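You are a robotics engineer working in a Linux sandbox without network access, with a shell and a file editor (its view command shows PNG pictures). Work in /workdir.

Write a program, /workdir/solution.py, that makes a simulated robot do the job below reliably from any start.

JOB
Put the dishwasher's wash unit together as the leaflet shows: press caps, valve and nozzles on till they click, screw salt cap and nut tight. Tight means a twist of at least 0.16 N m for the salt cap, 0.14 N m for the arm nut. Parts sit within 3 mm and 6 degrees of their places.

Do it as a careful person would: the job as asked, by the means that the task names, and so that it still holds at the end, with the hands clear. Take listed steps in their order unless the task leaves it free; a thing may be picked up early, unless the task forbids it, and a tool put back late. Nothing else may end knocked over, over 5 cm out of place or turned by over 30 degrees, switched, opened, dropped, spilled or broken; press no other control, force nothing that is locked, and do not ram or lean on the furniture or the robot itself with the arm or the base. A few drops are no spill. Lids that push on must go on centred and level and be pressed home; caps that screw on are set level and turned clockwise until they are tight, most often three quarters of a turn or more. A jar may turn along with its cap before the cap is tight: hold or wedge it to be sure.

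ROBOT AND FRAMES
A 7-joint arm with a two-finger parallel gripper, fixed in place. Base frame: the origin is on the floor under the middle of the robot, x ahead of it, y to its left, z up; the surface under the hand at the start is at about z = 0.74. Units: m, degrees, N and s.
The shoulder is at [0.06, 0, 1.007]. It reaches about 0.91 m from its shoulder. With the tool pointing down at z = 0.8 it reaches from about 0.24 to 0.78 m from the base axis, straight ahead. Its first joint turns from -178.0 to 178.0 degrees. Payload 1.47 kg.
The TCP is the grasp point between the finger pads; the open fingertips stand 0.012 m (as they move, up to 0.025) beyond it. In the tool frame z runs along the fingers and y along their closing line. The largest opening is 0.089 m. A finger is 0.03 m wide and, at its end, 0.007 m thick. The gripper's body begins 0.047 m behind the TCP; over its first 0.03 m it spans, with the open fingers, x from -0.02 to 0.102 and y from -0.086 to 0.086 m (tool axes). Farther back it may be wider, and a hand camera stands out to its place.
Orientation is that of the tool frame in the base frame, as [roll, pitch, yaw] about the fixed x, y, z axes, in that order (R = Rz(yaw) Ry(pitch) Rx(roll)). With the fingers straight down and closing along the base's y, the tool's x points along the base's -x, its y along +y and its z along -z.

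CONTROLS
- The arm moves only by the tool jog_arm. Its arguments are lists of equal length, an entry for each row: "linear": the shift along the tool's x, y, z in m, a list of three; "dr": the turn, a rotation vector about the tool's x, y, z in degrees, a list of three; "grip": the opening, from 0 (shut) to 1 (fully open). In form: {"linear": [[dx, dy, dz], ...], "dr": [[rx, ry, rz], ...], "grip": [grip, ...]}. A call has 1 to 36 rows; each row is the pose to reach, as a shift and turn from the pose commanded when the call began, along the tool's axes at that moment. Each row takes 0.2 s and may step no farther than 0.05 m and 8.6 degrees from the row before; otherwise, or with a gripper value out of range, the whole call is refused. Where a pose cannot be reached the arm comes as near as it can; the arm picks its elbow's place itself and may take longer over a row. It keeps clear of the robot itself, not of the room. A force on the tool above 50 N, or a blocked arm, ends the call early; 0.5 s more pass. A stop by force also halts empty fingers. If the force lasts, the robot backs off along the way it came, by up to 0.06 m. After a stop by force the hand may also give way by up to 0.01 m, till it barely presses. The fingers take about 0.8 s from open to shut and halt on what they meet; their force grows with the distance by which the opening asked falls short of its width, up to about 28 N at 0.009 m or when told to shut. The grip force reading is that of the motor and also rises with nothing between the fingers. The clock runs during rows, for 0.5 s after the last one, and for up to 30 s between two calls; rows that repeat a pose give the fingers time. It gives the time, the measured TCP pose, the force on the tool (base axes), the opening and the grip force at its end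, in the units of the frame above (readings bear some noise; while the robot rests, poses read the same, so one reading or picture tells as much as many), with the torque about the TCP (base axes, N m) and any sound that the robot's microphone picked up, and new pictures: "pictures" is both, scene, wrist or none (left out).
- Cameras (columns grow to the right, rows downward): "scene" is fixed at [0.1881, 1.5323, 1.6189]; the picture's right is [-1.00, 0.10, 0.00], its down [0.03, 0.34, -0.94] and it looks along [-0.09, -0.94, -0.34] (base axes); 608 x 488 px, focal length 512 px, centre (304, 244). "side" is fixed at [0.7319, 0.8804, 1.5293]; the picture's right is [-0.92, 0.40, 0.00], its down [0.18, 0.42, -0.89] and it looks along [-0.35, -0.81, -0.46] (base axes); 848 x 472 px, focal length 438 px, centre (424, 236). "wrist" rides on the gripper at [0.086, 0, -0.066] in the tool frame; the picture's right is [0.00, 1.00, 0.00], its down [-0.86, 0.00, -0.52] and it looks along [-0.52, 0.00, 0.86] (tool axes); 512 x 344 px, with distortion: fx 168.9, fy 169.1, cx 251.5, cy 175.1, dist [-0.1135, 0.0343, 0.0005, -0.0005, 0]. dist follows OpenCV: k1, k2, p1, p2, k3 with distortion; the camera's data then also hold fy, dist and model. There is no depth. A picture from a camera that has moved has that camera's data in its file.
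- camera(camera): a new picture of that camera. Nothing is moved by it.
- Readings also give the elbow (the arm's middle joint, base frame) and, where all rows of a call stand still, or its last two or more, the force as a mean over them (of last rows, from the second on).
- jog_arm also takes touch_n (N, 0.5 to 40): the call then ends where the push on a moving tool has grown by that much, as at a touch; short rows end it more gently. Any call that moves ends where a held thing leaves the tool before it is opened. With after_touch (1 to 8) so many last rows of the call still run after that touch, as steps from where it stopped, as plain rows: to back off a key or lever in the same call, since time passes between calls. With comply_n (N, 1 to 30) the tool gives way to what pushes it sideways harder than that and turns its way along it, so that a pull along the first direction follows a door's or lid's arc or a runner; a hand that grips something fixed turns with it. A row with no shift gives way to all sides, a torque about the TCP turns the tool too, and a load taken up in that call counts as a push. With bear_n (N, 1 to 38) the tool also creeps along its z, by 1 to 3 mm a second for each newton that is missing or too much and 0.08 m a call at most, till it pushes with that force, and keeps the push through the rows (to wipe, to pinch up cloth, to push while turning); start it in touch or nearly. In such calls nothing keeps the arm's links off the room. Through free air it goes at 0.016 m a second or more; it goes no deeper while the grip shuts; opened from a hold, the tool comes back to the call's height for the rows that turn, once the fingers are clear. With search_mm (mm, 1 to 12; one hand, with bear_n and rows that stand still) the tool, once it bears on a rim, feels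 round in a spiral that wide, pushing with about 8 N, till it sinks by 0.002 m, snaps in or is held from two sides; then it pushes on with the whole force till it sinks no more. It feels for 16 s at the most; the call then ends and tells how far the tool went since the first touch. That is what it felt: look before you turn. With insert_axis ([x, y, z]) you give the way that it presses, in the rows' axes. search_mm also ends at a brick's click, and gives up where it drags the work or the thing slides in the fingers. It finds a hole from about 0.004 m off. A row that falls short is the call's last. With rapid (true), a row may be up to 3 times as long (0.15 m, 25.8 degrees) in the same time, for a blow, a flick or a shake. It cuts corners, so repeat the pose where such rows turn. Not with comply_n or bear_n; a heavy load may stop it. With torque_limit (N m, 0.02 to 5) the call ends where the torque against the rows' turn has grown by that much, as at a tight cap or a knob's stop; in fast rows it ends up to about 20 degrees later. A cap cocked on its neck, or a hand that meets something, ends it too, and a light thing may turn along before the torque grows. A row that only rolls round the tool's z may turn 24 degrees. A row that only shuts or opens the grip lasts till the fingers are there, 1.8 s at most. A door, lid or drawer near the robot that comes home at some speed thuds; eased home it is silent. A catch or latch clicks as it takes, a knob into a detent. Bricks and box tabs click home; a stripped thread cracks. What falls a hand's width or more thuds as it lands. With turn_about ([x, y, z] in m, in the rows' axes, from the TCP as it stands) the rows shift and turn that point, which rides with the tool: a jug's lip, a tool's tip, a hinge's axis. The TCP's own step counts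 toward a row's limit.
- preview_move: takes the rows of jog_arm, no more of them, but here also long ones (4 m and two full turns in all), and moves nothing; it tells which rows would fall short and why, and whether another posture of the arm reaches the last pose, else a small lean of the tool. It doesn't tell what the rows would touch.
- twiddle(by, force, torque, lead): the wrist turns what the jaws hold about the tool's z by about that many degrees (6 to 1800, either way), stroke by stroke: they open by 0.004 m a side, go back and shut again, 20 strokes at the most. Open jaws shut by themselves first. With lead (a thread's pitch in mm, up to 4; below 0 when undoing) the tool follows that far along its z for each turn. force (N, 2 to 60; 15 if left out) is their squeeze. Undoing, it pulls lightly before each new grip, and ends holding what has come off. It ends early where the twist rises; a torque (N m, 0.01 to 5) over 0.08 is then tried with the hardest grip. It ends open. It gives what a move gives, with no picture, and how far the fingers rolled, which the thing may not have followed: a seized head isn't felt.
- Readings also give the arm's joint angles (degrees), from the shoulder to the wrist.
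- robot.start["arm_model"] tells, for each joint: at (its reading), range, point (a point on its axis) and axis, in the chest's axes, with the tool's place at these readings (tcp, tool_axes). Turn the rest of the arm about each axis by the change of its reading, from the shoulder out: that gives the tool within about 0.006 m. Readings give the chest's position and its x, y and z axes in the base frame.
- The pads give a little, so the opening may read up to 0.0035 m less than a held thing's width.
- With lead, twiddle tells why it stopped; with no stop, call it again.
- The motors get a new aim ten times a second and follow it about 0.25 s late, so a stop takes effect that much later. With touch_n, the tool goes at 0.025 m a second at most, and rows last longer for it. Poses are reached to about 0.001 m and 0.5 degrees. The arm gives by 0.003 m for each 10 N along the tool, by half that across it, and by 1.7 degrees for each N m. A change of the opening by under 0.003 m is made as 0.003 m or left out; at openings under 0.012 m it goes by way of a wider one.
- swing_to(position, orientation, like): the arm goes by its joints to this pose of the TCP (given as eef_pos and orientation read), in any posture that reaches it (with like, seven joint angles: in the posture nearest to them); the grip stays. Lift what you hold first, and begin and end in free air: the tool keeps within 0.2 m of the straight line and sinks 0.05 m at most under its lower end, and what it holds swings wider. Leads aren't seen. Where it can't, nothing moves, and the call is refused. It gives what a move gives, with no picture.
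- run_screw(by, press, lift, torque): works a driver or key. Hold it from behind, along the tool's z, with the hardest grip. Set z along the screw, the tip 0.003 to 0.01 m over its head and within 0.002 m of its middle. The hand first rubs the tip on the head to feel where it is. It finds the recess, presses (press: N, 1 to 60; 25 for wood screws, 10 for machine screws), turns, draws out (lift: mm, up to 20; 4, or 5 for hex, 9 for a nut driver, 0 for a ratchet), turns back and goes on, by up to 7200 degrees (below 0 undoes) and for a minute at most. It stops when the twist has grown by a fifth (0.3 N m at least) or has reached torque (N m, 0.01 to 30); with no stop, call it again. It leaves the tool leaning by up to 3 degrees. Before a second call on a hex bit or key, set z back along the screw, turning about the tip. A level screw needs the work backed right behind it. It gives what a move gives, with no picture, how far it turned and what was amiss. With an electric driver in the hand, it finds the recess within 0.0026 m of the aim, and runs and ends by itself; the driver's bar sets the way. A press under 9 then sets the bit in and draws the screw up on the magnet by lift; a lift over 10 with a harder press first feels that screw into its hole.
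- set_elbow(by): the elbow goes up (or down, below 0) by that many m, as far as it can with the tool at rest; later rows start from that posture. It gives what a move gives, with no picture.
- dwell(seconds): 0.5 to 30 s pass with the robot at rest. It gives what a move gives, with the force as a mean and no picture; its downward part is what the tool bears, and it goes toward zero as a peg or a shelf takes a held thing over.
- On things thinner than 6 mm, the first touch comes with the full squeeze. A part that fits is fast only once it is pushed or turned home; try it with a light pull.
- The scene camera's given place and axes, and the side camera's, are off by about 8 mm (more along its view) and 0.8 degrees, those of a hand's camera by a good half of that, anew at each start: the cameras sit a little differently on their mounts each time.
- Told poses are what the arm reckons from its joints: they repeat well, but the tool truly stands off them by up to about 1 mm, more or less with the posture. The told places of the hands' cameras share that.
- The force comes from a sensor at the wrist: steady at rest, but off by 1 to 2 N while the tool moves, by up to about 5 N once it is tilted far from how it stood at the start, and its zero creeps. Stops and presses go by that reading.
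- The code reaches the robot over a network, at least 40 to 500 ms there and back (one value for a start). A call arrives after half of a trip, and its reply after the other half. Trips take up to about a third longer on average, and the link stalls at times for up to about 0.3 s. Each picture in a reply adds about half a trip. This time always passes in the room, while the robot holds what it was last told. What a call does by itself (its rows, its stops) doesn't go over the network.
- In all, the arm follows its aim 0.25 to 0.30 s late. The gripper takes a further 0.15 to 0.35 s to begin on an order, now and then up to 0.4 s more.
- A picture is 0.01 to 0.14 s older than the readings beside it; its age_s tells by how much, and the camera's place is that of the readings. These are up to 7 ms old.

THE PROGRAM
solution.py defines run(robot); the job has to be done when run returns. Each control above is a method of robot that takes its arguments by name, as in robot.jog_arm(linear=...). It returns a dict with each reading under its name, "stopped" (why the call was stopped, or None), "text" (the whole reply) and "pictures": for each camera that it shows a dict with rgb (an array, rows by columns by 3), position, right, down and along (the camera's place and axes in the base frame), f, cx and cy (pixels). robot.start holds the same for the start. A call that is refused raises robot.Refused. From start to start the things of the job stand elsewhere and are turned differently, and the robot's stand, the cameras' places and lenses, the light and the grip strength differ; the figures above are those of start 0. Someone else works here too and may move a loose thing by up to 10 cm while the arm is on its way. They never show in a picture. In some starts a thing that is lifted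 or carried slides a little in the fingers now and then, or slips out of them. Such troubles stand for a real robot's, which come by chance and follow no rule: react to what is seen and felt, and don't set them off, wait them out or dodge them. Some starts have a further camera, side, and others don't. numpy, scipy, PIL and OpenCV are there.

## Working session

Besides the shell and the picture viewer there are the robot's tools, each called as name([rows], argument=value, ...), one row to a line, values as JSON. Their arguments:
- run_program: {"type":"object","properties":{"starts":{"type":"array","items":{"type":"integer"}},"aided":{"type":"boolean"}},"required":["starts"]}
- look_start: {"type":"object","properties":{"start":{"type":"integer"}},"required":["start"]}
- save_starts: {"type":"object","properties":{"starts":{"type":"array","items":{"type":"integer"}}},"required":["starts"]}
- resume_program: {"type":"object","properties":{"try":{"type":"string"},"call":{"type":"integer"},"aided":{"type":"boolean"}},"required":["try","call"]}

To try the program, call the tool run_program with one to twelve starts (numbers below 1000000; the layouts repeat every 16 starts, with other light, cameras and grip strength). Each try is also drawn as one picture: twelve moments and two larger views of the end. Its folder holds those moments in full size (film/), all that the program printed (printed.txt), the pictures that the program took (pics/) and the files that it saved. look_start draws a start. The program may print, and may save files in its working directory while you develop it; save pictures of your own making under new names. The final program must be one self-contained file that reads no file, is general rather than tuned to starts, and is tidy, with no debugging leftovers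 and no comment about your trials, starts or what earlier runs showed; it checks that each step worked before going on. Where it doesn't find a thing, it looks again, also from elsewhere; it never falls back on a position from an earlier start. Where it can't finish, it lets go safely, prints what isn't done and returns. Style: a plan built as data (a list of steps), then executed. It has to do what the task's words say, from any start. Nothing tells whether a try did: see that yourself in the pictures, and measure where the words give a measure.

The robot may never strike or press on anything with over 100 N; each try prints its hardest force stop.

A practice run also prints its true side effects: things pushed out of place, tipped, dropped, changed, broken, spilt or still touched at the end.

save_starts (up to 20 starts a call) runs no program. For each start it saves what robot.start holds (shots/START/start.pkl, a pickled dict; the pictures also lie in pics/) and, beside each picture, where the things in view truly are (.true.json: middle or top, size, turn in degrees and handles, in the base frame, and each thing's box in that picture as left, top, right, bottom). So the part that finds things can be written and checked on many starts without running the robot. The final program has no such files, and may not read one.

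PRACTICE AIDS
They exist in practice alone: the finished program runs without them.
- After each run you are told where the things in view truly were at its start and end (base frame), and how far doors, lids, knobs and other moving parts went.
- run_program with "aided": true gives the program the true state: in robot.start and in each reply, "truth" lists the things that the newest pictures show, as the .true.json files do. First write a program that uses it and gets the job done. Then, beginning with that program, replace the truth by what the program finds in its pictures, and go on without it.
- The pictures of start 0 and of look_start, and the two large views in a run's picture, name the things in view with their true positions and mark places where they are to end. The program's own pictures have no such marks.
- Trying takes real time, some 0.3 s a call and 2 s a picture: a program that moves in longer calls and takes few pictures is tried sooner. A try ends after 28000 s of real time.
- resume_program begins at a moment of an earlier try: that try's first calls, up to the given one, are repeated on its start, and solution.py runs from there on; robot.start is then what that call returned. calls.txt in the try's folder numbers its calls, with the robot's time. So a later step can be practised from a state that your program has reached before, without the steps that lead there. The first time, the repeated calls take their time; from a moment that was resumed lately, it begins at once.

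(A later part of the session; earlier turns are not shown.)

View /workdir/pics/a.png

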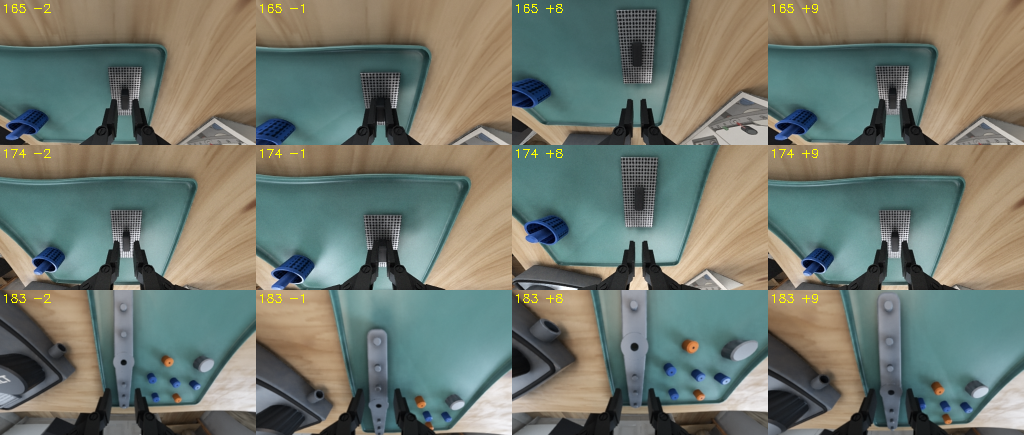

